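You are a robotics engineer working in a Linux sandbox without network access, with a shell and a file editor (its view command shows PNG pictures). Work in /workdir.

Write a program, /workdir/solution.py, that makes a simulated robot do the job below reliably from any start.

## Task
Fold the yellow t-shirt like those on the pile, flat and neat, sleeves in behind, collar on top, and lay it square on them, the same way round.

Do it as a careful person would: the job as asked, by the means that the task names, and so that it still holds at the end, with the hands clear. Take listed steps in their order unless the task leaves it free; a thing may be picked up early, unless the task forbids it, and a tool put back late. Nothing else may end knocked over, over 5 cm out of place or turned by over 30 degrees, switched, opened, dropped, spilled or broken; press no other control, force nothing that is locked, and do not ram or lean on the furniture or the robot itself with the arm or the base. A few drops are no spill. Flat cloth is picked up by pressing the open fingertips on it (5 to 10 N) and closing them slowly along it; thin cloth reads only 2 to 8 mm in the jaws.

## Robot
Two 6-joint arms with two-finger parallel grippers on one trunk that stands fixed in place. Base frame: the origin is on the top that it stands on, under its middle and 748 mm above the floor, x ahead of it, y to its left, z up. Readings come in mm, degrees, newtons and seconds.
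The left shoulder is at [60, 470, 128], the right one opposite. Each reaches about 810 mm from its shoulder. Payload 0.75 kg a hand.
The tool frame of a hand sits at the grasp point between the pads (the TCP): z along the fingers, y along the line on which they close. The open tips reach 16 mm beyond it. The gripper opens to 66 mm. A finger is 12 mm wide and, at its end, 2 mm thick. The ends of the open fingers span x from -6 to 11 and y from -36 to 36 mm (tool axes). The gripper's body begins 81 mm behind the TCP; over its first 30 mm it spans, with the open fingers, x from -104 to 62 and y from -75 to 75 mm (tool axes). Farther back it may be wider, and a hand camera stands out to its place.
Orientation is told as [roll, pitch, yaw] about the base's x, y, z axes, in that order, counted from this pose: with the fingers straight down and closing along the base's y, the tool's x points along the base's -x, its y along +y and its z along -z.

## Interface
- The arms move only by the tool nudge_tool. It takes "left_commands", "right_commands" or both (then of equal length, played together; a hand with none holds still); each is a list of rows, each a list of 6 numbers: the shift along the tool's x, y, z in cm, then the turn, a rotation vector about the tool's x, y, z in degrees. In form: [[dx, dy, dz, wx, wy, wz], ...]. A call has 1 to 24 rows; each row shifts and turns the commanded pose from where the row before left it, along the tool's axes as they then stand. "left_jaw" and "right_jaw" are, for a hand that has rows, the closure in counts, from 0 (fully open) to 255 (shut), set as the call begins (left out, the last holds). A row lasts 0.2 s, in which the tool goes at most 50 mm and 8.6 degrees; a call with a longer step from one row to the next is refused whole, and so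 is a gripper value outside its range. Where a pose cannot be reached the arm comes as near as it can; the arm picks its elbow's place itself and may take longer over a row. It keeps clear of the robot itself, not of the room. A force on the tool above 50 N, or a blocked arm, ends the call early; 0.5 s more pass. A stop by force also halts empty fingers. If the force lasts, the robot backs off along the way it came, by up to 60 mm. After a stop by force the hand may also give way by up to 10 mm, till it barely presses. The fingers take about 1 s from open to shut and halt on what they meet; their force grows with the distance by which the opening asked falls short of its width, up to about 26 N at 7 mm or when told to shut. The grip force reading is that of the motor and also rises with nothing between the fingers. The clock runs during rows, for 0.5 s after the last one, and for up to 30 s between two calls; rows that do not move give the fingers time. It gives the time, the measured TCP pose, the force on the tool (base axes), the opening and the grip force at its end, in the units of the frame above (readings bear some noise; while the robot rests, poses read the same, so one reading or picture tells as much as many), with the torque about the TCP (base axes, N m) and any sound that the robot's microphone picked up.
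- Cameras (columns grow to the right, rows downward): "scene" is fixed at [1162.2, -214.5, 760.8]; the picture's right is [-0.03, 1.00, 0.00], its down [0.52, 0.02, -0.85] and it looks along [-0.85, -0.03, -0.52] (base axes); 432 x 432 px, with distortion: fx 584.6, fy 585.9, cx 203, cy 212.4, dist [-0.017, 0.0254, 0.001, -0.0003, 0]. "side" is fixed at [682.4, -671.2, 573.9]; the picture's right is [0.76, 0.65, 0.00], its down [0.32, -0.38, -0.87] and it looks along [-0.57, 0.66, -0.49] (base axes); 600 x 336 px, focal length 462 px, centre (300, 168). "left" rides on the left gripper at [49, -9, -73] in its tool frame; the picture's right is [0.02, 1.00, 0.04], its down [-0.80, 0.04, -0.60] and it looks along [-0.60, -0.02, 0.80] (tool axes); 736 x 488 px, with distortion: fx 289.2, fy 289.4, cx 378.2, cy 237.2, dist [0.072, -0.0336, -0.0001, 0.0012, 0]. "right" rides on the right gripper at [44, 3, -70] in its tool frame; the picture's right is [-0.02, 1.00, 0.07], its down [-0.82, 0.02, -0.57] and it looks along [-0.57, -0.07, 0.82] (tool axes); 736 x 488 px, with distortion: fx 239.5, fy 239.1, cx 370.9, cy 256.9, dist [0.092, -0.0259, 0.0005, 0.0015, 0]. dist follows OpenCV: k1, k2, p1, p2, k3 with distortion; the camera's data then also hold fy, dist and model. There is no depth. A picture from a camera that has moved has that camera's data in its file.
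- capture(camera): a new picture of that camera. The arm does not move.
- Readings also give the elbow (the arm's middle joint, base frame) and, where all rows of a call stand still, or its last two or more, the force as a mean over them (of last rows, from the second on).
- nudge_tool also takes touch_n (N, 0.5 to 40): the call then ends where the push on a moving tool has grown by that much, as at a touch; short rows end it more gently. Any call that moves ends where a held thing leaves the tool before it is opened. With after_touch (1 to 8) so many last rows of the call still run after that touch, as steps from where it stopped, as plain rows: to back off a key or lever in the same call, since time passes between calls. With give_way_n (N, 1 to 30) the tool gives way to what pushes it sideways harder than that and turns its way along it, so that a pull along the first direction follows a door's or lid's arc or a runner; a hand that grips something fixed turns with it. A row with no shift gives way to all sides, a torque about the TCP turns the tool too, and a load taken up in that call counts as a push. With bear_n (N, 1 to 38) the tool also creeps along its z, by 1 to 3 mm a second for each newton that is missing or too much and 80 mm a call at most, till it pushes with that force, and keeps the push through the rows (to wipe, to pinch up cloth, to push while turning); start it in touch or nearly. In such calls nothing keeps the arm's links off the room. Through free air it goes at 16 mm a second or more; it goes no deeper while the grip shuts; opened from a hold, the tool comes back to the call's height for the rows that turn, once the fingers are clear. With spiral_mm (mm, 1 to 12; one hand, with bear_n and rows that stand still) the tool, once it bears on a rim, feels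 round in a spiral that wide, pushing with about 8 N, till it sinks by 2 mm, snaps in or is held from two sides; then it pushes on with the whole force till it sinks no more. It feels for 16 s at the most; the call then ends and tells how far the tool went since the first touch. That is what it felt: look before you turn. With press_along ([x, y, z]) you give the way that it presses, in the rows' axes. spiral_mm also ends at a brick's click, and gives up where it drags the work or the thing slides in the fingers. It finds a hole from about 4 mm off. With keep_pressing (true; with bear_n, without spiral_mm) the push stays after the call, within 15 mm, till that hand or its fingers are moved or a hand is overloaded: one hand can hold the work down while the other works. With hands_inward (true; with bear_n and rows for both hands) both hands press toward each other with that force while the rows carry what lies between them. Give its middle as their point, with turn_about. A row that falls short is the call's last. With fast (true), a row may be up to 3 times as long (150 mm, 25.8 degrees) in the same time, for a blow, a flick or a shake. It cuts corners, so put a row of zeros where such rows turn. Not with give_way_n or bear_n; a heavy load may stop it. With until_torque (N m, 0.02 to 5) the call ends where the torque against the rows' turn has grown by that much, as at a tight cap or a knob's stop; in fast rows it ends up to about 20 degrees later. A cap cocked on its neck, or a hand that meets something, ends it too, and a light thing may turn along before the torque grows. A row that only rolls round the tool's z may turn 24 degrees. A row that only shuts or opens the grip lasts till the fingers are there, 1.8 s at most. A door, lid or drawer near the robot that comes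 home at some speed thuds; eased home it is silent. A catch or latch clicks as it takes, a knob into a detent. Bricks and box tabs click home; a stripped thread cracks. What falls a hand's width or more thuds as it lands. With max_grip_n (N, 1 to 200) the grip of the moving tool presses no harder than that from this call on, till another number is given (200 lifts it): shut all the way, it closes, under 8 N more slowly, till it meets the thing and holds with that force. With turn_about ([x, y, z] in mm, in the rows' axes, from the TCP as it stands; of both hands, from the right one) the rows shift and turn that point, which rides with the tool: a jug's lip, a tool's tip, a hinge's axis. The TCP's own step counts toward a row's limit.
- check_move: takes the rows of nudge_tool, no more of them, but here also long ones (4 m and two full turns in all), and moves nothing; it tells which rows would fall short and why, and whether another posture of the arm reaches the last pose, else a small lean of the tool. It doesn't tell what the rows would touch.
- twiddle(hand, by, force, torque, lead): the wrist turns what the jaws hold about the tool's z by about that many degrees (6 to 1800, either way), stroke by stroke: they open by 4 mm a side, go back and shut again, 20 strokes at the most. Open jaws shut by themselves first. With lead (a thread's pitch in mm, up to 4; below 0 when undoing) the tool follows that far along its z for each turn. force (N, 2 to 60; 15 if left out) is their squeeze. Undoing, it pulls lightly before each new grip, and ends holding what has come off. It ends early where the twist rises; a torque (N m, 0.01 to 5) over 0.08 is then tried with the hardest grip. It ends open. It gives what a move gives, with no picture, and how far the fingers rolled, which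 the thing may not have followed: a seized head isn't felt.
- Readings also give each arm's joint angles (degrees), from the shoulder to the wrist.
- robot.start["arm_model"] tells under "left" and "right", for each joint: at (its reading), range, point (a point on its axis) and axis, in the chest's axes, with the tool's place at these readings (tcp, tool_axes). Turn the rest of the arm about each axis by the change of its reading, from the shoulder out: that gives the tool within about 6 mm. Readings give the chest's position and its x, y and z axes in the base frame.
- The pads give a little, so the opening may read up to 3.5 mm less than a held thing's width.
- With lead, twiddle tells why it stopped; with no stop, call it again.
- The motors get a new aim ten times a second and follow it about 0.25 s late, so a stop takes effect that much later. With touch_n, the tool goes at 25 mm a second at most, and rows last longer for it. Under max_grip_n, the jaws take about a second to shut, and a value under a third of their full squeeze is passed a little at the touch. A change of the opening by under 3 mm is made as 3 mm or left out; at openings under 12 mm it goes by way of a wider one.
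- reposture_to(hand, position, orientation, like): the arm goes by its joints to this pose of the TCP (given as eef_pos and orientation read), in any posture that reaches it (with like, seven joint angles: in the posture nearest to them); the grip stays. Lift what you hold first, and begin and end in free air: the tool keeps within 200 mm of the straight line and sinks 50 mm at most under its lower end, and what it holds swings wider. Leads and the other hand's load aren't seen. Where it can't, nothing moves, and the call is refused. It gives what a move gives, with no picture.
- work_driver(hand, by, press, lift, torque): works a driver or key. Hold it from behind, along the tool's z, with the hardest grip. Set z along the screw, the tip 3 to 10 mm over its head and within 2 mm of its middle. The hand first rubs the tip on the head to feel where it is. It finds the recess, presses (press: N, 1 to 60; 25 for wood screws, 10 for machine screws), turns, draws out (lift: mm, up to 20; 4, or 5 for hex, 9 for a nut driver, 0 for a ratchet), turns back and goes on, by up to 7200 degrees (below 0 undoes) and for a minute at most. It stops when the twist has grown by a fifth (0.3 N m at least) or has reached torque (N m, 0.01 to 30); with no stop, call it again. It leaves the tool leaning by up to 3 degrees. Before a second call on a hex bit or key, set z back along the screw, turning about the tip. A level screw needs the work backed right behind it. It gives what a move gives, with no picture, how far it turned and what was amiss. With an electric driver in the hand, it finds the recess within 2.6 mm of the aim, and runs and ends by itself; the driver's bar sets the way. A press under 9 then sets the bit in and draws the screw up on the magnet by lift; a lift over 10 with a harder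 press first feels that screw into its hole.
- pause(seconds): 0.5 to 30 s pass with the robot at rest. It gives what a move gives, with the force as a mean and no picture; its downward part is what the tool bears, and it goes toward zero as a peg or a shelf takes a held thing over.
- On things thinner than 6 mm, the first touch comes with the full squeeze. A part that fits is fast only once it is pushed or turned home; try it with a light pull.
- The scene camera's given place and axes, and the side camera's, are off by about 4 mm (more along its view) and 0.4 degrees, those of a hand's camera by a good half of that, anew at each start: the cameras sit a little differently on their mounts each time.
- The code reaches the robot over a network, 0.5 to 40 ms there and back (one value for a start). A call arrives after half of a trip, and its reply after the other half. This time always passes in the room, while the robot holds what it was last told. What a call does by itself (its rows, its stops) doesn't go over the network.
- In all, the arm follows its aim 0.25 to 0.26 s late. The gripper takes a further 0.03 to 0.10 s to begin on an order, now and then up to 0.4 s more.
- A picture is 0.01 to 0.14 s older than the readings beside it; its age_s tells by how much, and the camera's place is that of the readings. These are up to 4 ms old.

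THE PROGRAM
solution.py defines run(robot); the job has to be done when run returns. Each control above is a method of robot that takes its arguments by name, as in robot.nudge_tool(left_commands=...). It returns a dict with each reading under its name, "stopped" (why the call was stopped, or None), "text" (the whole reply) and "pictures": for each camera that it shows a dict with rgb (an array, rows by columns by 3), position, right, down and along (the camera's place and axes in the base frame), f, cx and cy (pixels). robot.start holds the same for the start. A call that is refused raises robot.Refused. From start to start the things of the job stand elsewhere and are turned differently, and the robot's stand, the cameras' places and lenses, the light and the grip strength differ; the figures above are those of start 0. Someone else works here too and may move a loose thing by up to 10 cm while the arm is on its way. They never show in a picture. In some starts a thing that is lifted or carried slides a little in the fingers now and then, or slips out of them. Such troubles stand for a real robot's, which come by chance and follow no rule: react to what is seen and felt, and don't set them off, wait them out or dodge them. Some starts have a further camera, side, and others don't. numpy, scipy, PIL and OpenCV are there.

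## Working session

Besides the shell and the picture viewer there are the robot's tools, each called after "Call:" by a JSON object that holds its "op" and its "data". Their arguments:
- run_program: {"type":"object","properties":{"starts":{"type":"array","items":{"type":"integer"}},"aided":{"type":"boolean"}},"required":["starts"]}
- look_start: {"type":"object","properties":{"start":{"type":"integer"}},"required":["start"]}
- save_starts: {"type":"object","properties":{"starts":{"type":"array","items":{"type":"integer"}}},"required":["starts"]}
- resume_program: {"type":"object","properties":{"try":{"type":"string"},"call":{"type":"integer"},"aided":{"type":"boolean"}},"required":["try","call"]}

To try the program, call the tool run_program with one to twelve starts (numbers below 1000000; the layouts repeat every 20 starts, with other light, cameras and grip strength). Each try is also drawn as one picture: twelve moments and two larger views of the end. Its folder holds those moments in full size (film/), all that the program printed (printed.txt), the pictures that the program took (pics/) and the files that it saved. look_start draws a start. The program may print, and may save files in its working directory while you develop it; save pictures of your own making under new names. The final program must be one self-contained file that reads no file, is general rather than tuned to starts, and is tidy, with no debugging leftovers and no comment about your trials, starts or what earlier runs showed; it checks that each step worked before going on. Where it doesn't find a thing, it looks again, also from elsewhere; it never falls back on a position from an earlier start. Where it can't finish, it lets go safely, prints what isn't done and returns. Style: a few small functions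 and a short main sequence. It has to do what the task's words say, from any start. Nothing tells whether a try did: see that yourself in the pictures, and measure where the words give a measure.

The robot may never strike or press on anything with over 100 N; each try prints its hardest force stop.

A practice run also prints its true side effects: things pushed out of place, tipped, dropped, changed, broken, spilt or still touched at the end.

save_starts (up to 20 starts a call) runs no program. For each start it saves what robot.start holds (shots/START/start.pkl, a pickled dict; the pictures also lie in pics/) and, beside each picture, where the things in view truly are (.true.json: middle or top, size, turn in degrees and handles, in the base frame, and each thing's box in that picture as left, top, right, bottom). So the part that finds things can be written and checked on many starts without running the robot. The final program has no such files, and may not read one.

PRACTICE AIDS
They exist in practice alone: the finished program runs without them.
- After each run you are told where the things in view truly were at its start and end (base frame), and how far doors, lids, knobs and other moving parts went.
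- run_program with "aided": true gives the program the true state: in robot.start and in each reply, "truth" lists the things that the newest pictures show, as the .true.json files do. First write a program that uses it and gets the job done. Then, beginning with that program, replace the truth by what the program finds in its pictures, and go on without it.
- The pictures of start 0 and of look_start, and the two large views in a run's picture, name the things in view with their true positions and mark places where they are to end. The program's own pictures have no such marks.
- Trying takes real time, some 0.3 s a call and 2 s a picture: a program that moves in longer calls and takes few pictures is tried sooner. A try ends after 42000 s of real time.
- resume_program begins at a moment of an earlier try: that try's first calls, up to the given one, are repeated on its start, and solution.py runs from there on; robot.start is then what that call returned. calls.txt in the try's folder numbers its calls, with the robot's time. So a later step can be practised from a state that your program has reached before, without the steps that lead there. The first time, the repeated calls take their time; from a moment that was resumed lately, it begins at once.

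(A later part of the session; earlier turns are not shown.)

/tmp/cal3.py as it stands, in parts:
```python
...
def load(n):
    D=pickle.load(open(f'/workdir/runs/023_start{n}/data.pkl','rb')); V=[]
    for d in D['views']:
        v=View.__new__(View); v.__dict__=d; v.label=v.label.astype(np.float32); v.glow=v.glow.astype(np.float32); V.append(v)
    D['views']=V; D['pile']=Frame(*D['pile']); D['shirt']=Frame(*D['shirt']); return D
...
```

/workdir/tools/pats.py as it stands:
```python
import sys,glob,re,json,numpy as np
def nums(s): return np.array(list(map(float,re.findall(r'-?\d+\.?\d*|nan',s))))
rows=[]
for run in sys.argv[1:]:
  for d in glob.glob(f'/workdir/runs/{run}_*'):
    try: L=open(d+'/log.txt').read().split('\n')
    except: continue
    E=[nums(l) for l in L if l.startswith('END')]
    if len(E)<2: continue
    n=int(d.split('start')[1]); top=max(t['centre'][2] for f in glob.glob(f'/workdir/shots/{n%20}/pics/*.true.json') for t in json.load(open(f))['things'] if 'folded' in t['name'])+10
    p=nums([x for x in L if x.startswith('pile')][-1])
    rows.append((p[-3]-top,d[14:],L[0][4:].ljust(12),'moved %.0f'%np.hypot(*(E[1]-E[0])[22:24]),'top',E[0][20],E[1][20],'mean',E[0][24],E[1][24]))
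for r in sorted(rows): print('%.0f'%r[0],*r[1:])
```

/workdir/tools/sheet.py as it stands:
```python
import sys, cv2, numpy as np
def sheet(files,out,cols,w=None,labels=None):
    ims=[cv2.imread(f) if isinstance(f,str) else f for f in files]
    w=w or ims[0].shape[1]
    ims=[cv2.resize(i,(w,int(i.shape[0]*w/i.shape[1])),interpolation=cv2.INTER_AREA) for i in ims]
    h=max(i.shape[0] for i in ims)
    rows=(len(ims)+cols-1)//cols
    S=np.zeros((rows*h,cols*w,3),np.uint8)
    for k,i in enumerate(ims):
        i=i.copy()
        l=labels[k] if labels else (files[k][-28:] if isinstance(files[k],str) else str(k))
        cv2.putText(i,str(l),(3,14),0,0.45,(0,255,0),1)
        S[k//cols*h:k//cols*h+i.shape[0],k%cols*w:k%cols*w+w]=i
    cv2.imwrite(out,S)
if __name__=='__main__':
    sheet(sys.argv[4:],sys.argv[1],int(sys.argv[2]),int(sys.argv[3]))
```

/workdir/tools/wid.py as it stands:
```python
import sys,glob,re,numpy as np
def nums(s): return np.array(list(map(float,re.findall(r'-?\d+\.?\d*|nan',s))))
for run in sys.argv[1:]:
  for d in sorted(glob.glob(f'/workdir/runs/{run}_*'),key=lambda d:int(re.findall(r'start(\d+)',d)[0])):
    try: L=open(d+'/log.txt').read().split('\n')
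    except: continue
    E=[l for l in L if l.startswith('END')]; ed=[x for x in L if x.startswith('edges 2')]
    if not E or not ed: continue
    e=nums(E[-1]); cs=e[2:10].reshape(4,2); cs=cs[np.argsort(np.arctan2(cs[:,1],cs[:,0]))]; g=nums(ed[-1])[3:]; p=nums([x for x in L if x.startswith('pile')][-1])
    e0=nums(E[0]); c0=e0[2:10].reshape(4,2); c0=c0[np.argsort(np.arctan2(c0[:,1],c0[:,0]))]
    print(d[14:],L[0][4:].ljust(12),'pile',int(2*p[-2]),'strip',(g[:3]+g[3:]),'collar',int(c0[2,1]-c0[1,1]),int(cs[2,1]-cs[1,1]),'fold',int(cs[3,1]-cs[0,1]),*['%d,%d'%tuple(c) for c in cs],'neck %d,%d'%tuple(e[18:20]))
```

Call:
{"op": "run_program", "data": {"starts": [368,366,372,376,369,362,388,386,392,396,375,373], "aided": true}}

```text
start 368: the program ran to its end; ended at 331 s after 144 calls; force stops 0; side effects: none; picture: runs/026_start368/film.png
truly, at the start (base frame, mm): yellow t-shirt middle [348.0, -135.0, -5.0], its own corners (two of the hem, then the upper outer ends) [[98.0, -148.0, -6.0], [291.0, -372.0, -6.0], [576.0, -232.0, -6.0], [280.0, -76.0, 6.0]], the middle of its top edge [480.0, -8.0, -6.0], 94% lying open; folded yellow t-shirt middle [154.0, 187.0, 43.0], turned 118.0 degrees; folded yellow t-shirt middle [156.0, 183.0, 22.0], turned 119.0 degrees; folded yellow t-shirt middle [159.0, 192.0, 2.0], turned 117.0 degrees
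truly, at the end (base frame, mm): yellow t-shirt middle [161.0, 197.0, 67.0], its own corners (two of the hem, then the upper outer ends) [[124.0, 111.0, 57.0], [88.0, 175.0, 70.0], [122.0, 157.0, 65.0], [132.0, 180.0, 61.0]], the middle of its top edge [66.0, 162.0, 54.0], 29% lying open; folded yellow t-shirt middle [154.0, 187.0, 43.0], turned 120.0 degrees; folded yellow t-shirt middle [157.0, 183.0, 22.0], turned 121.0 degrees; folded yellow t-shirt middle [159.0, 191.0, 2.0], turned 118.0 degrees

start 366: the program ran to its end; ended at 305 s after 135 calls; force stops 0; side effects: none; picture: runs/026_start366/film.png
truly, at the start (base frame, mm): yellow t-shirt middle [303.0, -195.0, -1.0], its own corners (two of the hem, then the upper outer ends) [[90.0, -56.0, -1.0], [106.0, -356.0, -1.0], [416.0, -420.0, 0.0], [391.0, 40.0, 0.0]], the middle of its top edge [483.0, -186.0, -1.0], 100% lying open; folded yellow t-shirt middle [245.0, 167.0, 48.0], turned 73.0 degrees; folded yellow t-shirt middle [246.0, 164.0, 27.0], turned 74.0 degrees; folded yellow t-shirt middle [253.0, 168.0, 7.0], turned 71.0 degrees
truly, at the end (base frame, mm): yellow t-shirt middle [252.0, 163.0, 69.0], its own corners (two of the hem, then the upper outer ends) [[164.0, 146.0, 68.0], [203.0, 232.0, 66.0], [187.0, 160.0, 70.0], [214.0, 198.0, 63.0]], the middle of its top edge [153.0, 179.0, 59.0], 30% lying open; folded yellow t-shirt middle [245.0, 167.0, 48.0], turned 73.0 degrees; folded yellow t-shirt middle [246.0, 164.0, 27.0], turned 74.0 degrees; folded yellow t-shirt middle [253.0, 168.0, 7.0], turned 71.0 degrees

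start 372: the program ran to its end; ended at 299 s after 133 calls; force stops 0; side effects: none; picture: runs/026_start372/film.png
truly, at the start (base frame, mm): yellow t-shirt middle [409.0, -162.0, -6.0], its own corners (two of the hem, then the upper outer ends) [[188.0, -36.0, -8.0], [222.0, -335.0, -7.0], [525.0, -357.0, -3.0], [484.0, 76.0, -7.0]], the middle of its top edge [587.0, -145.0, -8.0], 100% lying open; folded yellow t-shirt middle [376.0, 230.0, 41.0], turned 102.0 degrees; folded yellow t-shirt middle [376.0, 222.0, 21.0], turned 103.0 degrees; folded yellow t-shirt middle [380.0, 229.0, 1.0], turned 101.0 degrees
truly, at the end (base frame, mm): yellow t-shirt middle [388.0, 234.0, 65.0], its own corners (two of the hem, then the upper outer ends) [[317.0, 166.0, 63.0], [303.0, 232.0, 59.0], [361.0, 209.0, 61.0], [341.0, 270.0, 72.0]], the middle of its top edge [292.0, 202.0, 57.0], 26% lying open; folded yellow t-shirt middle [376.0, 230.0, 41.0], turned 102.0 degrees; folded yellow t-shirt middle [376.0, 222.0, 21.0], turned 103.0 degrees; folded yellow t-shirt middle [380.0, 229.0, 1.0], turned 101.0 degrees

start 376: the program ran to its end; ended at 302 s after 132 calls; force stops 0; side effects: none; picture: runs/026_start376/film.png
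truly, at the start (base frame, mm): yellow t-shirt middle [295.0, -188.0, -3.0], its own corners (two of the hem, then the upper outer ends) [[77.0, -56.0, -3.0], [104.0, -356.0, -2.0], [416.0, -409.0, -2.0], [375.0, 50.0, -2.0]], the middle of its top edge [474.0, -172.0, -3.0], 100% lying open; folded yellow t-shirt middle [182.0, 197.0, 46.0], turned 120.0 degrees; folded yellow t-shirt middle [185.0, 192.0, 25.0], turned 121.0 degrees; folded yellow t-shirt middle [187.0, 198.0, 5.0], turned 119.0 degrees
truly, at the end (base frame, mm): yellow t-shirt middle [190.0, 210.0, 70.0], its own corners (two of the hem, then the upper outer ends) [[137.0, 135.0, 62.0], [115.0, 218.0, 63.0], [116.0, 252.0, 67.0], [150.0, 197.0, 68.0]], the middle of its top edge [111.0, 150.0, 58.0], 29% lying open; folded yellow t-shirt middle [182.0, 197.0, 46.0], turned 120.0 degrees; folded yellow t-shirt middle [185.0, 192.0, 25.0], turned 121.0 degrees; folded yellow t-shirt middle [187.0, 198.0, 5.0], turned 119.0 degrees

start 369: the program ran to its end; ended at 307 s after 134 calls; force stops 0; side effects: none; picture: runs/026_start369/film.png
truly, at the start (base frame, mm): yellow t-shirt middle [267.0, -215.0, -6.0], its own corners (two of the hem, then the upper outer ends) [[81.0, -43.0, -6.0], [47.0, -342.0, -5.0], [343.0, -456.0, -5.0], [394.0, 2.0, -5.0]], the middle of its top edge [447.0, -236.0, -6.0], 100% lying open; folded yellow t-shirt middle [347.0, 152.0, 43.0], turned 84.0 degrees; folded yellow t-shirt middle [345.0, 146.0, 22.0], turned 86.0 degrees; folded yellow t-shirt middle [351.0, 153.0, 2.0], turned 83.0 degrees; bumper disc middle [501.0, 855.0, 5.0], turned 84.0 degrees
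truly, at the end (base frame, mm): yellow t-shirt middle [351.0, 155.0, 67.0], its own corners (two of the hem, then the upper outer ends) [[261.0, 109.0, 60.0], [277.0, 200.0, 64.0], [283.0, 165.0, 65.0], [330.0, 186.0, 64.0]], the middle of its top edge [251.0, 155.0, 54.0], 26% lying open; folded yellow t-shirt middle [347.0, 152.0, 43.0], turned 84.0 degrees; folded yellow t-shirt middle [345.0, 146.0, 22.0], turned 86.0 degrees; folded yellow t-shirt middle [351.0, 153.0, 2.0], turned 83.0 degrees

start 362: the program ran to its end; ended at 326 s after 146 calls; force stops 0; side effects: none; picture: runs/026_start362/film.png
truly, at the start (base frame, mm): yellow t-shirt middle [296.0, -193.0, -6.0], its own corners (two of the hem, then the upper outer ends) [[84.0, -54.0, -8.0], [106.0, -355.0, -7.0], [421.0, -405.0, -8.0], [403.0, 23.0, -8.0]], the middle of its top edge [429.0, -216.0, -8.0], 96% lying open; folded yellow t-shirt middle [211.0, 198.0, 41.0], turned 96.0 degrees; folded yellow t-shirt middle [211.0, 192.0, 20.0], turned 97.0 degrees; folded yellow t-shirt middle [215.0, 200.0, 0.0], turned 95.0 degrees
truly, at the end (base frame, mm): yellow t-shirt middle [222.0, 197.0, 64.0], its own corners (two of the hem, then the upper outer ends) [[150.0, 155.0, 61.0], [133.0, 229.0, 57.0], [176.0, 183.0, 61.0], [181.0, 196.0, 56.0]], the middle of its top edge [125.0, 191.0, 53.0], 30% lying open; folded yellow t-shirt middle [211.0, 198.0, 41.0], turned 96.0 degrees; folded yellow t-shirt middle [211.0, 192.0, 20.0], turned 97.0 degrees; folded yellow t-shirt middle [215.0, 200.0, 0.0], turned 95.0 degrees

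start 388: the program ran to its end; ended at 325 s after 143 calls; force stops 0; side effects: none; picture: runs/026_start388/film.png
truly, at the start (base frame, mm): yellow t-shirt middle [348.0, -135.0, -5.0], its own corners (two of the hem, then the upper outer ends) [[98.0, -148.0, -6.0], [291.0, -372.0, -6.0], [576.0, -232.0, -6.0], [280.0, -76.0, 6.0]], the middle of its top edge [480.0, -8.0, -6.0], 94% lying open; folded yellow t-shirt middle [154.0, 187.0, 43.0], turned 118.0 degrees; folded yellow t-shirt middle [156.0, 183.0, 22.0], turned 119.0 degrees; folded yellow t-shirt middle [159.0, 192.0, 2.0], turned 117.0 degrees
truly, at the end (base frame, mm): yellow t-shirt middle [160.0, 200.0, 66.0], its own corners (two of the hem, then the upper outer ends) [[108.0, 125.0, 60.0], [77.0, 201.0, 63.0], [116.0, 158.0, 60.0], [125.0, 193.0, 58.0]], the middle of its top edge [69.0, 165.0, 55.0], 29% lying open; folded yellow t-shirt middle [154.0, 187.0, 43.0], turned 118.0 degrees; folded yellow t-shirt middle [156.0, 183.0, 22.0], turned 119.0 degrees; folded yellow t-shirt middle [159.0, 192.0, 2.0], turned 117.0 degrees

start 386: the program ran to its end; ended at 301 s after 135 calls; force stops 0; side effects: none; picture: runs/026_start386/film.png
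truly, at the start (base frame, mm): yellow t-shirt middle [303.0, -195.0, -1.0], its own corners (two of the hem, then the upper outer ends) [[90.0, -56.0, -1.0], [106.0, -356.0, -1.0], [416.0, -420.0, 0.0], [391.0, 40.0, 0.0]], the middle of its top edge [483.0, -186.0, -1.0], 100% lying open; folded yellow t-shirt middle [245.0, 167.0, 48.0], turned 73.0 degrees; folded yellow t-shirt middle [246.0, 164.0, 27.0], turned 74.0 degrees; folded yellow t-shirt middle [253.0, 168.0, 7.0], turned 71.0 degrees
truly, at the end (base frame, mm): yellow t-shirt middle [261.0, 165.0, 71.0], its own corners (two of the hem, then the upper outer ends) [[170.0, 157.0, 62.0], [223.0, 247.0, 65.0], [232.0, 230.0, 65.0], [228.0, 181.0, 64.0]], the middle of its top edge [166.0, 182.0, 59.0], 29% lying open; folded yellow t-shirt middle [245.0, 167.0, 48.0], turned 73.0 degrees; folded yellow t-shirt middle [246.0, 164.0, 27.0], turned 74.0 degrees; folded yellow t-shirt middle [253.0, 168.0, 7.0], turned 71.0 degrees

start 392: the program ran to its end; ended at 291 s after 129 calls; force stops 0; side effects: none; picture: runs/026_start392/film.png
truly, at the start (base frame, mm): yellow t-shirt middle [409.0, -162.0, -6.0], its own corners (two of the hem, then the upper outer ends) [[188.0, -36.0, -8.0], [222.0, -335.0, -7.0], [525.0, -357.0, -3.0], [484.0, 76.0, -7.0]], the middle of its top edge [587.0, -145.0, -8.0], 100% lying open; folded yellow t-shirt middle [376.0, 230.0, 41.0], turned 102.0 degrees; folded yellow t-shirt middle [376.0, 222.0, 21.0], turned 103.0 degrees; folded yellow t-shirt middle [380.0, 229.0, 1.0], turned 101.0 degrees
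truly, at the end (base frame, mm): yellow t-shirt middle [382.0, 228.0, 64.0], its own corners (two of the hem, then the upper outer ends) [[309.0, 169.0, 59.0], [296.0, 272.0, 58.0], [352.0, 209.0, 62.0], [338.0, 232.0, 56.0]], the middle of its top edge [287.0, 201.0, 53.0], 29% lying open; folded yellow t-shirt middle [377.0, 228.0, 41.0], turned 99.0 degrees; folded yellow t-shirt middle [374.0, 219.0, 21.0], turned 100.0 degrees; folded yellow t-shirt middle [378.0, 228.0, 1.0], turned 98.0 degrees

start 396: the program ran to its end; ended at 309 s after 136 calls; force stops 0; side effects: none; picture: runs/026_start396/film.png
truly, at the start (base frame, mm): yellow t-shirt middle [295.0, -188.0, -3.0], its own corners (two of the hem, then the upper outer ends) [[77.0, -56.0, -3.0], [104.0, -356.0, -2.0], [416.0, -409.0, -2.0], [375.0, 50.0, -2.0]], the middle of its top edge [474.0, -172.0, -3.0], 100% lying open; folded yellow t-shirt middle [182.0, 197.0, 46.0], turned 120.0 degrees; folded yellow t-shirt middle [185.0, 192.0, 25.0], turned 121.0 degrees; folded yellow t-shirt middle [187.0, 198.0, 5.0], turned 119.0 degrees
truly, at the end (base frame, mm): yellow t-shirt middle [187.0, 208.0, 67.0], its own corners (two of the hem, then the upper outer ends) [[133.0, 138.0, 64.0], [98.0, 215.0, 63.0], [123.0, 171.0, 67.0], [141.0, 201.0, 61.0]], the middle of its top edge [101.0, 158.0, 58.0], 30% lying open; folded yellow t-shirt middle [182.0, 197.0, 46.0], turned 121.0 degrees; folded yellow t-shirt middle [185.0, 192.0, 25.0], turned 121.0 degrees; folded yellow t-shirt middle [187.0, 198.0, 5.0], turned 119.0 degrees

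start 375: the program ran to its end; ended at 318 s after 146 calls; force stops 0; side effects: none; picture: runs/026_start375/film.png
truly, at the start (base frame, mm): yellow t-shirt middle [334.0, -138.0, -6.0], its own corners (two of the hem, then the upper outer ends) [[92.0, -151.0, -8.0], [278.0, -386.0, -7.0], [356.0, -171.0, 6.0], [285.0, 101.0, -7.0]], the middle of its top edge [487.0, -35.0, -8.0], 92% lying open; folded yellow t-shirt middle [140.0, 198.0, 41.0], turned 131.0 degrees; folded yellow t-shirt middle [145.0, 192.0, 21.0], turned 133.0 degrees; folded yellow t-shirt middle [143.0, 201.0, 1.0], turned 130.0 degrees
truly, at the end (base frame, mm): yellow t-shirt middle [156.0, 210.0, 63.0], its own corners (two of the hem, then the upper outer ends) [[131.0, 128.0, 62.0], [63.0, 196.0, 61.0], [97.0, 186.0, 61.0], [115.0, 189.0, 57.0]], the middle of its top edge [88.0, 136.0, 53.0], 33% lying open; folded yellow t-shirt middle [140.0, 198.0, 41.0], turned 131.0 degrees; folded yellow t-shirt middle [145.0, 192.0, 21.0], turned 133.0 degrees; folded yellow t-shirt middle [143.0, 201.0, 1.0], turned 130.0 degrees

start 373: the program ran to its end; ended at 311 s after 137 calls; force stops 0; side effects: none; picture: runs/026_start373/film.png
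truly, at the start (base frame, mm): yellow t-shirt middle [338.0, -126.0, -6.0], its own corners (two of the hem, then the upper outer ends) [[83.0, -143.0, -6.0], [271.0, -233.0, 1.0], [558.0, -250.0, -7.0], [272.0, 111.0, -6.0]], the middle of its top edge [477.0, -20.0, -7.0], 96% lying open; folded yellow t-shirt middle [100.0, 198.0, 42.0], turned 108.0 degrees; folded yellow t-shirt middle [103.0, 195.0, 21.0], turned 109.0 degrees; folded yellow t-shirt middle [106.0, 203.0, 1.0], turned 107.0 degrees
truly, at the end (base frame, mm): yellow t-shirt middle [109.0, 207.0, 64.0], its own corners (two of the hem, then the upper outer ends) [[48.0, 126.0, 61.0], [35.0, 223.0, 60.0], [80.0, 161.0, 77.0], [50.0, 212.0, 59.0]], the middle of its top edge [19.0, 182.0, 54.0], 27% lying open; folded yellow t-shirt middle [100.0, 198.0, 42.0], turned 108.0 degrees; folded yellow t-shirt middle [103.0, 195.0, 21.0], turned 109.0 degrees; folded yellow t-shirt middle [106.0, 203.0, 1.0], turned 107.0 degrees
```

```bash
cd /workdir && cp -r src /tmp/src_026; python3 tools/wid.py 026; python3 tools/skew.py 026 | cut -c1-118;  python3 tools/pats.py 026; python3 tools/rep.py 026 end; grep . runs/026_*/printed.txt
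```

```text
026_start362 tp8 s11.5 s26.5 pile 160 strip [150. 157. 178.] collar 195 197 fold 146 -100,-70 81,-95 71,102 -99,76 neck 86,-2
026_start366 tp8 s11.5 s26.5 pile 163 strip [158. 158. 172.] collar 183 191 fold 160 -94,-78 86,-88 74,103 -92,82 neck 91,15
026_start368 tp8 s11.5 s26.5 pile 163 strip [151. 155. 175.] collar 175 155 fold 148 -94,-77 96,-74 83,81 -84,71 neck 89,-22
026_start369 tp8 s11.5 s26.5 pile 160 strip [157. 153. 163.] collar 162 167 fold 145 -75,-80 99,-79 78,88 -97,65 neck 96,7
026_start372 tp8 s11.5 s26.5 pile 163 strip [149. 152. 164.] collar 149 150 fold 141 -85,-84 88,-76 76,74 -104,57 neck 88,10
026_start373              pile 164 strip [157. 154. 164.] collar 162 168 fold 153 -100,-77 81,-82 75,86 -88,76 neck 82,-10
026_start375              pile 164 strip [177. 184. 195.] collar 204 207 fold 185 -98,-93 68,-102 66,105 -111,92 neck 80,13
026_start376 tp8 s11.5 s26.5 pile 163 strip [157. 158. 171.] collar 173 179 fold 154 -100,-84 83,-79 71,100 -93,70 neck 85,5
026_start386              pile 164 strip [184. 171. 177.] collar 192 194 fold 166 -80,-88 78,-89 56,105 -98,78 neck 80,9
026_start388              pile 160 strip [150. 152. 158.] collar 186 188 fold 149 -102,-78 56,-116 82,72 -82,71 neck 85,-20
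026_start392              pile 164 strip [164. 168. 177.] collar 192 192 fold 152 -83,-80 90,-82 68,110 -89,72 neck 93,13
026_start396              pile 162 strip [154. 159. 167.] collar 202 202 fold 156 -100,-79 63,-116 78,86 -95,77 neck 90,-8
2 026_362 lean   45 gap  93 | hang neck  -33 hem  -18 dz  -3 du  -2 | pinch dalong  -9 du   4 | end neck  86,  -2 hem 
6 026_366 lean   45 gap  91 | hang neck    1 hem   -9 dz  -4 du  -0 | pinch dalong  -4 du   6 | end neck  91,  15 hem 
6 026_386 lean   45 gap 109 | hang neck   -7 hem   -9 dz -11 du  -1 | pinch dalong  -3 du   7 | end neck  80,   9 hem 
8 026_368 lean   15 gap  95 | hang neck  -19 hem    8 dz  -1 du  -2 | pinch dalong  -4 du   4 | end neck  89, -22 hem 
8 026_388 lean    8 gap  82 | hang neck  -24 hem   -9 dz  -5 du  -1 | pinch dalong  -5 du   4 | end neck  85, -20 hem 
9 026_369 lean   45 gap  83 | hang neck   -6 hem    4 dz  -3 du   1 | pinch dalong  -6 du   4 | end neck  96,   7 hem 
12 026_372 lean  -45 gap  85 | hang neck  -19 hem    4 dz  -6 du  -3 | pinch dalong  -7 du   4 | end neck  88,  10 hem
12 026_392 lean  -38 gap 106 | hang neck  -17 hem   -6 dz  -8 du  -2 | pinch dalong  -6 du   3 | end neck  93,  13 hem
13 026_373 lean   45 gap  84 | hang neck  -13 hem    1 dz  -3 du  -1 | pinch dalong  -6 du   6 | end neck  82, -10 hem
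15 026_375 lean   -8 gap 138 | hang neck    2 hem   -6 dz   6 du  -3 | pinch dalong -11 du   2 | end neck  80,  13 hem
16 026_376 lean   -8 gap  88 | hang neck    9 hem   -4 dz  -6 du   0 | pinch dalong  -1 du   5 | end neck  85,   5 hem
16 026_396 lean   -8 gap  90 | hang neck    8 hem   -9 dz   1 du  -2 | pinch dalong  -3 du   5 | end neck  90,  -8 hem
-8 026_start386              moved 0 top 42.0 36.0 mean 17.0 13.0
-7 026_start373              moved 0 top 37.0 32.0 mean 15.0 12.0
-6 026_start368 tp8 s11.5 s26.5 moved 3 top 41.0 36.0 mean 18.0 14.0
-6 026_start372 tp8 s11.5 s26.5 moved 0 top 42.0 34.0 mean 16.0 14.0
-5 026_start392              moved 3 top 48.0 40.0 mean 16.0 13.0
-4 026_start366 tp8 s11.5 s26.5 moved 0 top 37.0 29.0 mean 14.0 11.0
-3 026_start396              moved 0 top 40.0 29.0 mean 12.0 11.0
-3 026_start388              moved 0 top 56.0 36.0 mean 17.0 13.0
-2 026_start375              moved 0 top 29.0 22.0 mean 14.0 12.0
-2 026_start376 tp8 s11.5 s26.5 moved 0 top 47.0 42.0 mean 18.0 14.0
-2 026_start369 tp8 s11.5 s26.5 moved 0 top 46.0 38.0 mean 18.0 14.0
1 026_start362 tp8 s11.5 s26.5 moved 0 top 44.0 33.0 mean 17.0 13.0
```

View /workdir/view/b.png

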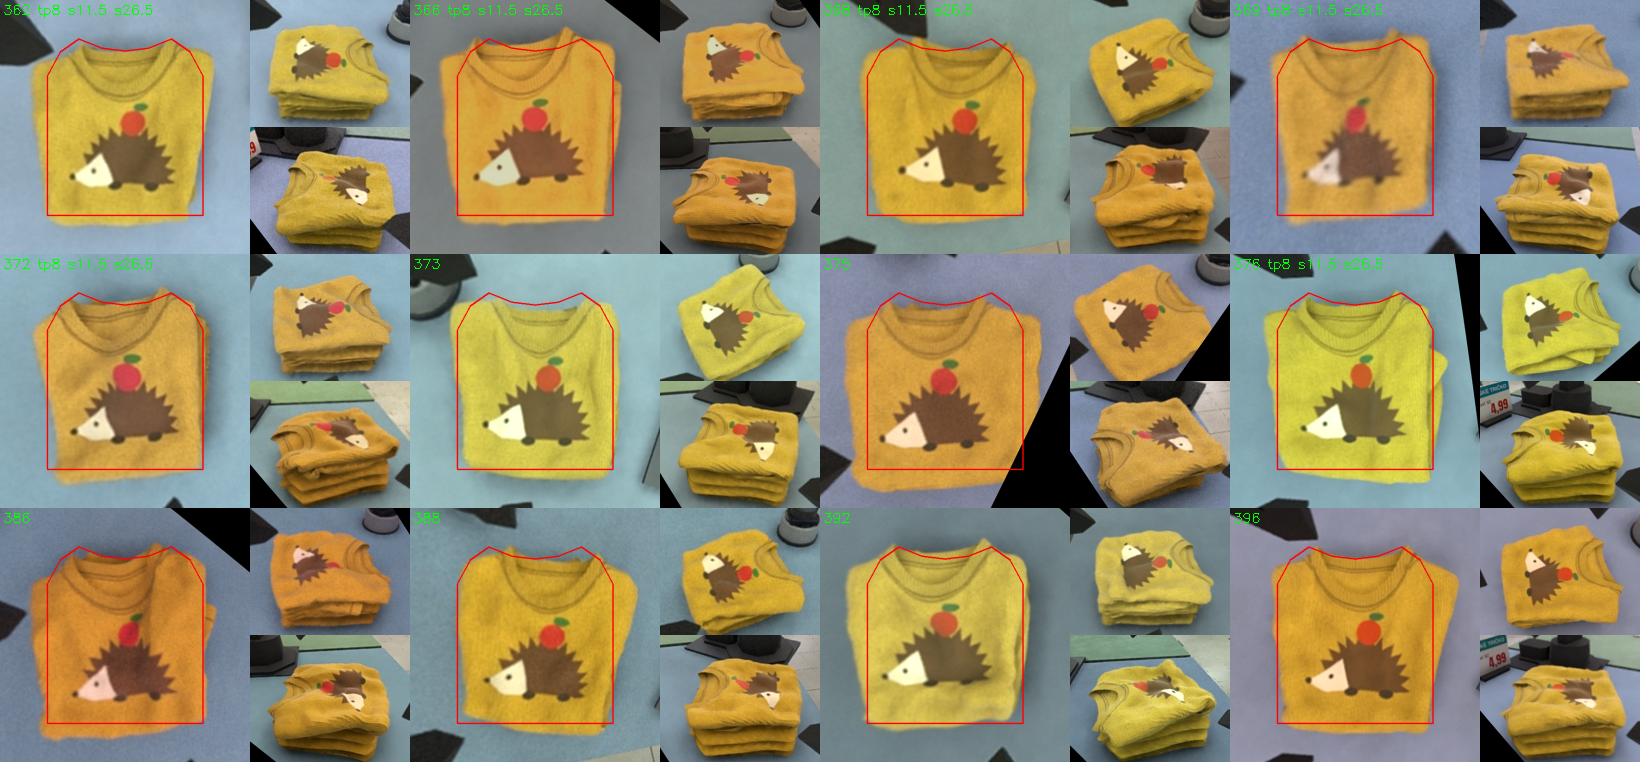

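```bash
cd /workdir && cat > tools/t2reg.py <<'E'
import sys,glob,re,numpy as np
np.set_printoptions(precision=1,suppress=True)
def nums(s): return np.array(list(map(float,re.findall(r'-?\d+\.?\d*|nan',s))))
R=[]
for run in sys.argv[1:]:
  for d in sorted(glob.glob(f'/workdir/runs/{run}_*')):
    L=open(d+'/log.txt').read().split('\n'); f=lambda k:[nums(x) for x in L if x.startswith(k)]
    e1,e2,ln=f('edges 1')[-1],f('edges 2')[-1],f('line'); a1=np.linspace(ln[0][1],ln[0][3],3); a2=-np.linspace(ln[-1][1],ln[-1][3],3); a1=a2-5 if len(ln[-1])<5 else ln[0][4]*np.array([.955,1,1.045])
    R.append(np.r_[int(d.split('start')[1]),e1[3:6]-a1,e2[3:6]-a1,e2[6:9]-a2,e1[2],e2[2]])
R=np.array([r for r in R if np.isfinite(r).all()]); print('mean',R.mean(0)[1:]); print('sd',R.std(0)[1:])
x=R[:,1:4].mean(1); l=R[:,4:7].mean(1); r=R[:,7:10].mean(1)
for nm,y in (('left2',l),('right2',r),('total',l+r)): p=np.polyfit(x,y,1); print(nm,p,'sd %.1f -> %.1f'%(y.std(),(y-np.polyval(p,x)).std()))
for k in range(3):
    y=R[:,4+k]+R[:,7+k]; A=np.c_[R[:,1:4],np.ones(len(R))]; p=np.linalg.lstsq(A,y,rcond=None)[0]; print(k,p,'sd %.1f -> %.1f'%(y.std(),(y-A@p).std()))
for i in np.argsort(l+r)[[0,1,2,3,-6,-5,-4,-3,-2,-1]]: print(R[i].round())
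E
python3 tools/t2reg.py 020 022 024 026
```

```text
mean [-13.4 -12.3  -8.7  -2.   -5.1  -3.8  -6.6 -10.   -9.5  -5.7  -1.5]
sd [9.1 4.1 4.3 4.7 3.1 3.7 5.5 3.9 4.2 1.4 2.6]
left2 [0.4 1. ] sd 2.8 -> 2.2
right2 [ 0.5 -3.1] sd 3.7 -> 3.0
total [ 0.9 -2.1] sd 6.1 -> 4.7
0 [ 0.3  1.  -0.5  2.6] sd 8.6 -> 6.4
1 [ 0.1  1.  -0.2 -3.4] sd 6.6 -> 5.0
2 [ 0.2  0.2  0.6 -3.1] sd 7.0 -> 6.1
[356. -10. -12. -16.  -6.  -7. -10. -12. -14. -18.  -7.  -1.]
[310. -30. -17.  -4.  -8.  -9.  -4. -18. -12. -12.  -8.  -2.]
[352. -12. -15. -12.  -6. -10.  -8. -10. -16. -12.  -6.   2.]
[221. -22. -16. -10.  -8. -10.  -8.  -8. -16. -12.  -5.  -0.]
[362. -16. -14. -10.   0.  -4.   4.  -6.  -8.  -8.  -5.  -1.]
[342.  -0. -11.  -6.  14.  -4.  -4.  -4. -10.  -6.  -6.  -5.]
[235.  -8.  -6.  -4.  -4.  -0.   4.   6.  -0.  -2.  -5.  -1.]
[386.  10.  -3.  -6.  12.   1.   2.   4.  -6. -10.  -6.  -6.]
[315.  -8.  -6.  -2.  -6.   4.   8.  14.  -2.  -8.  -6.  -0.]
[375.   2.  -6.  -8.   8.   1.   2.   0.   5.   6.  -7.   2.]
```

```bash
cd /workdir && ls runs/026_start375 runs/026_start375/film | tr '\n' ' '; head -4 runs/026_start375/calls.txt | cut -c1-200; ls runs/026_start375/pics | head -12 | tr '\n' ' '; cat runs/026_start375/pics/000_left.json | tr -d ' \n'; python3 - <<'E'
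import pickle
for n in (8,308,368,1,301):
    s=pickle.load(open(f'/workdir/shots/{n}/start.pkl','rb')); print(n,s['left_eef_pos'],s['left_orientation'],s['right_eef_pos'])
E
```

```text
runs/026_start375: calls.txt end_side0.png end_side1.png end_top.png film film.png log.txt pics plan01_pile.png plan02_shirt.png plan03_shirt.png plan04_shirt.png plan05_shirt.png plan06_shirt.png plan07_pile.png printed.txt solution.py  runs/026_start375/film: 00_0s.png 01_25s.png 02_42s.png 03_73s.png 04_96s.png 05_119s.png 06_140s.png 07_176s.png 08_206s.png 09_258s.png 10_280s.png 11_318s.png 1 1.1 s pause
2 4.0 s nudge_tool
3 4.1 s capture
4 9.6 s nudge_tool
000_left.json 000_left.png 000_right.json 000_right.png 000_scene.json 000_scene.png 000_side.json 000_side.png 003_left.json 003_left.png 007_left.json 007_left.png {"position":[236.4,4.9,289.5],"right":[-0.0083,0.9999,-0.0044],"down":[0.7814,0.0092,0.6241],"along":[0.6241,0.0017,-0.7814],"f":287.1,"cx":377.4,"cy":241.9,"fy":287.2,"dist":[0.0794,-0.0361,-0.0002,0.0003,0],"model":"radial","age_s":0.089}8 [287.6, 9.8, 196.6] [0.9, 0.4, -0.4] [338.2, -344.3, 224.0]
308 [287.4, 12.3, 196.7] [0.9, 0.4, -0.3] [305.5, -334.9, 319.9]
368 [288.0, -10.6, 196.2] [0.9, 0.4, -0.3] [318.5, -309.2, 321.2]
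1 [287.7, -11.3, 195.6] [1.0, 0.5, -0.3] [321.4, -314.4, 276.5]
301 [287.5, -13.1, 195.7] [1.0, 0.4, -0.3] [384.1, -457.6, 282.7]
```

```bash
cd /workdir && grep -n "V\[" src/{motion,task,vision,shapes}.py | cut -c1-175
```

```text
src/motion.py:229:        lack = self.sent[hand][0] - self.reading(hand)[0] + [0, 0, V['sag'] * softness(hand, complex(*path[0][0][:2]))]
src/task.py:185:        for force in (V['fo'], V['fo'] + 3, V['fo'] + 5):
src/task.py:248:    for hand, end, way in (("left", 1j * across * (1 - V['tp'] / 100), -1), ("right", 372 + 1j * across * (1 + V['tp'] / 100), 1)):
src/task.py:317:    across = bench.half_width + V['s1']
src/task.py:328:    paths = bench.paths(grips, keys, spread=max(1, 315 / abs(line)) + V['spr'] / 320, firmness=V['fm'])
src/task.py:336:    spots = fold_line(shirt, -bench.half_width - V['s2'])
src/task.py:342:    paths = bench.paths(grips, keys, spread=1 + V['sp2'] / 320)
src/task.py:343:    bench.pinch(shirt.plan, grips, V['op2'], 2.7)
src/task.py:354:    tilt, lean, short, outward = combinations((37.5, 45), np.arange(-60, 46, 7.5), np.arange(0, 19, 3), np.arange(0, V['ex'] + 1, 3))
src/task.py:357:    best = np.argmin(30 * strain("right", tips, attitude(bench.pile.angle - 90, tilt + V['curl'], lean), bench.floor)
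src/task.py:358:                     + 3 * tilt - lean + 15 * short + V['ec'] * outward)
src/task.py:374:    half = max(38, 84 - V['inset'] + 1.7 * (bench.half_width + (left + right) / 2 - 84))
src/task.py:376:    middle = bench.pile_end - V['a'] - min(lean, 0) / 6 + neck + 0.5j * (left - right + outward)
src/task.py:383:             for back, height, share, weight in ((V['b0'] + 5, 218, 0, 0.3), (V['b0'] + 2, 195, 0, 0.3), (V['b0'], 168, 0, 0.3), (V['b1'], 112, 0.3, 0.3),
src/task.py:385:    paths = bench.paths(grips, keys, 1 + V['sp3'] / 2 / half, V['curl'], 4)
src/task.py:387:    bench.pinch(plan, grips, V['op3'], 5.4)
src/task.py:390:    bench.release(V['ro'], 55)
src/task.py:395:    along, across, height = combinations((335, 280, 228), (-20, 20), (60, V['ph'], V['ph'], 60))
src/task.py:409:            if shirt.stage >= V['stop']: raise bench.robot.Refused('stop') #DBG
```

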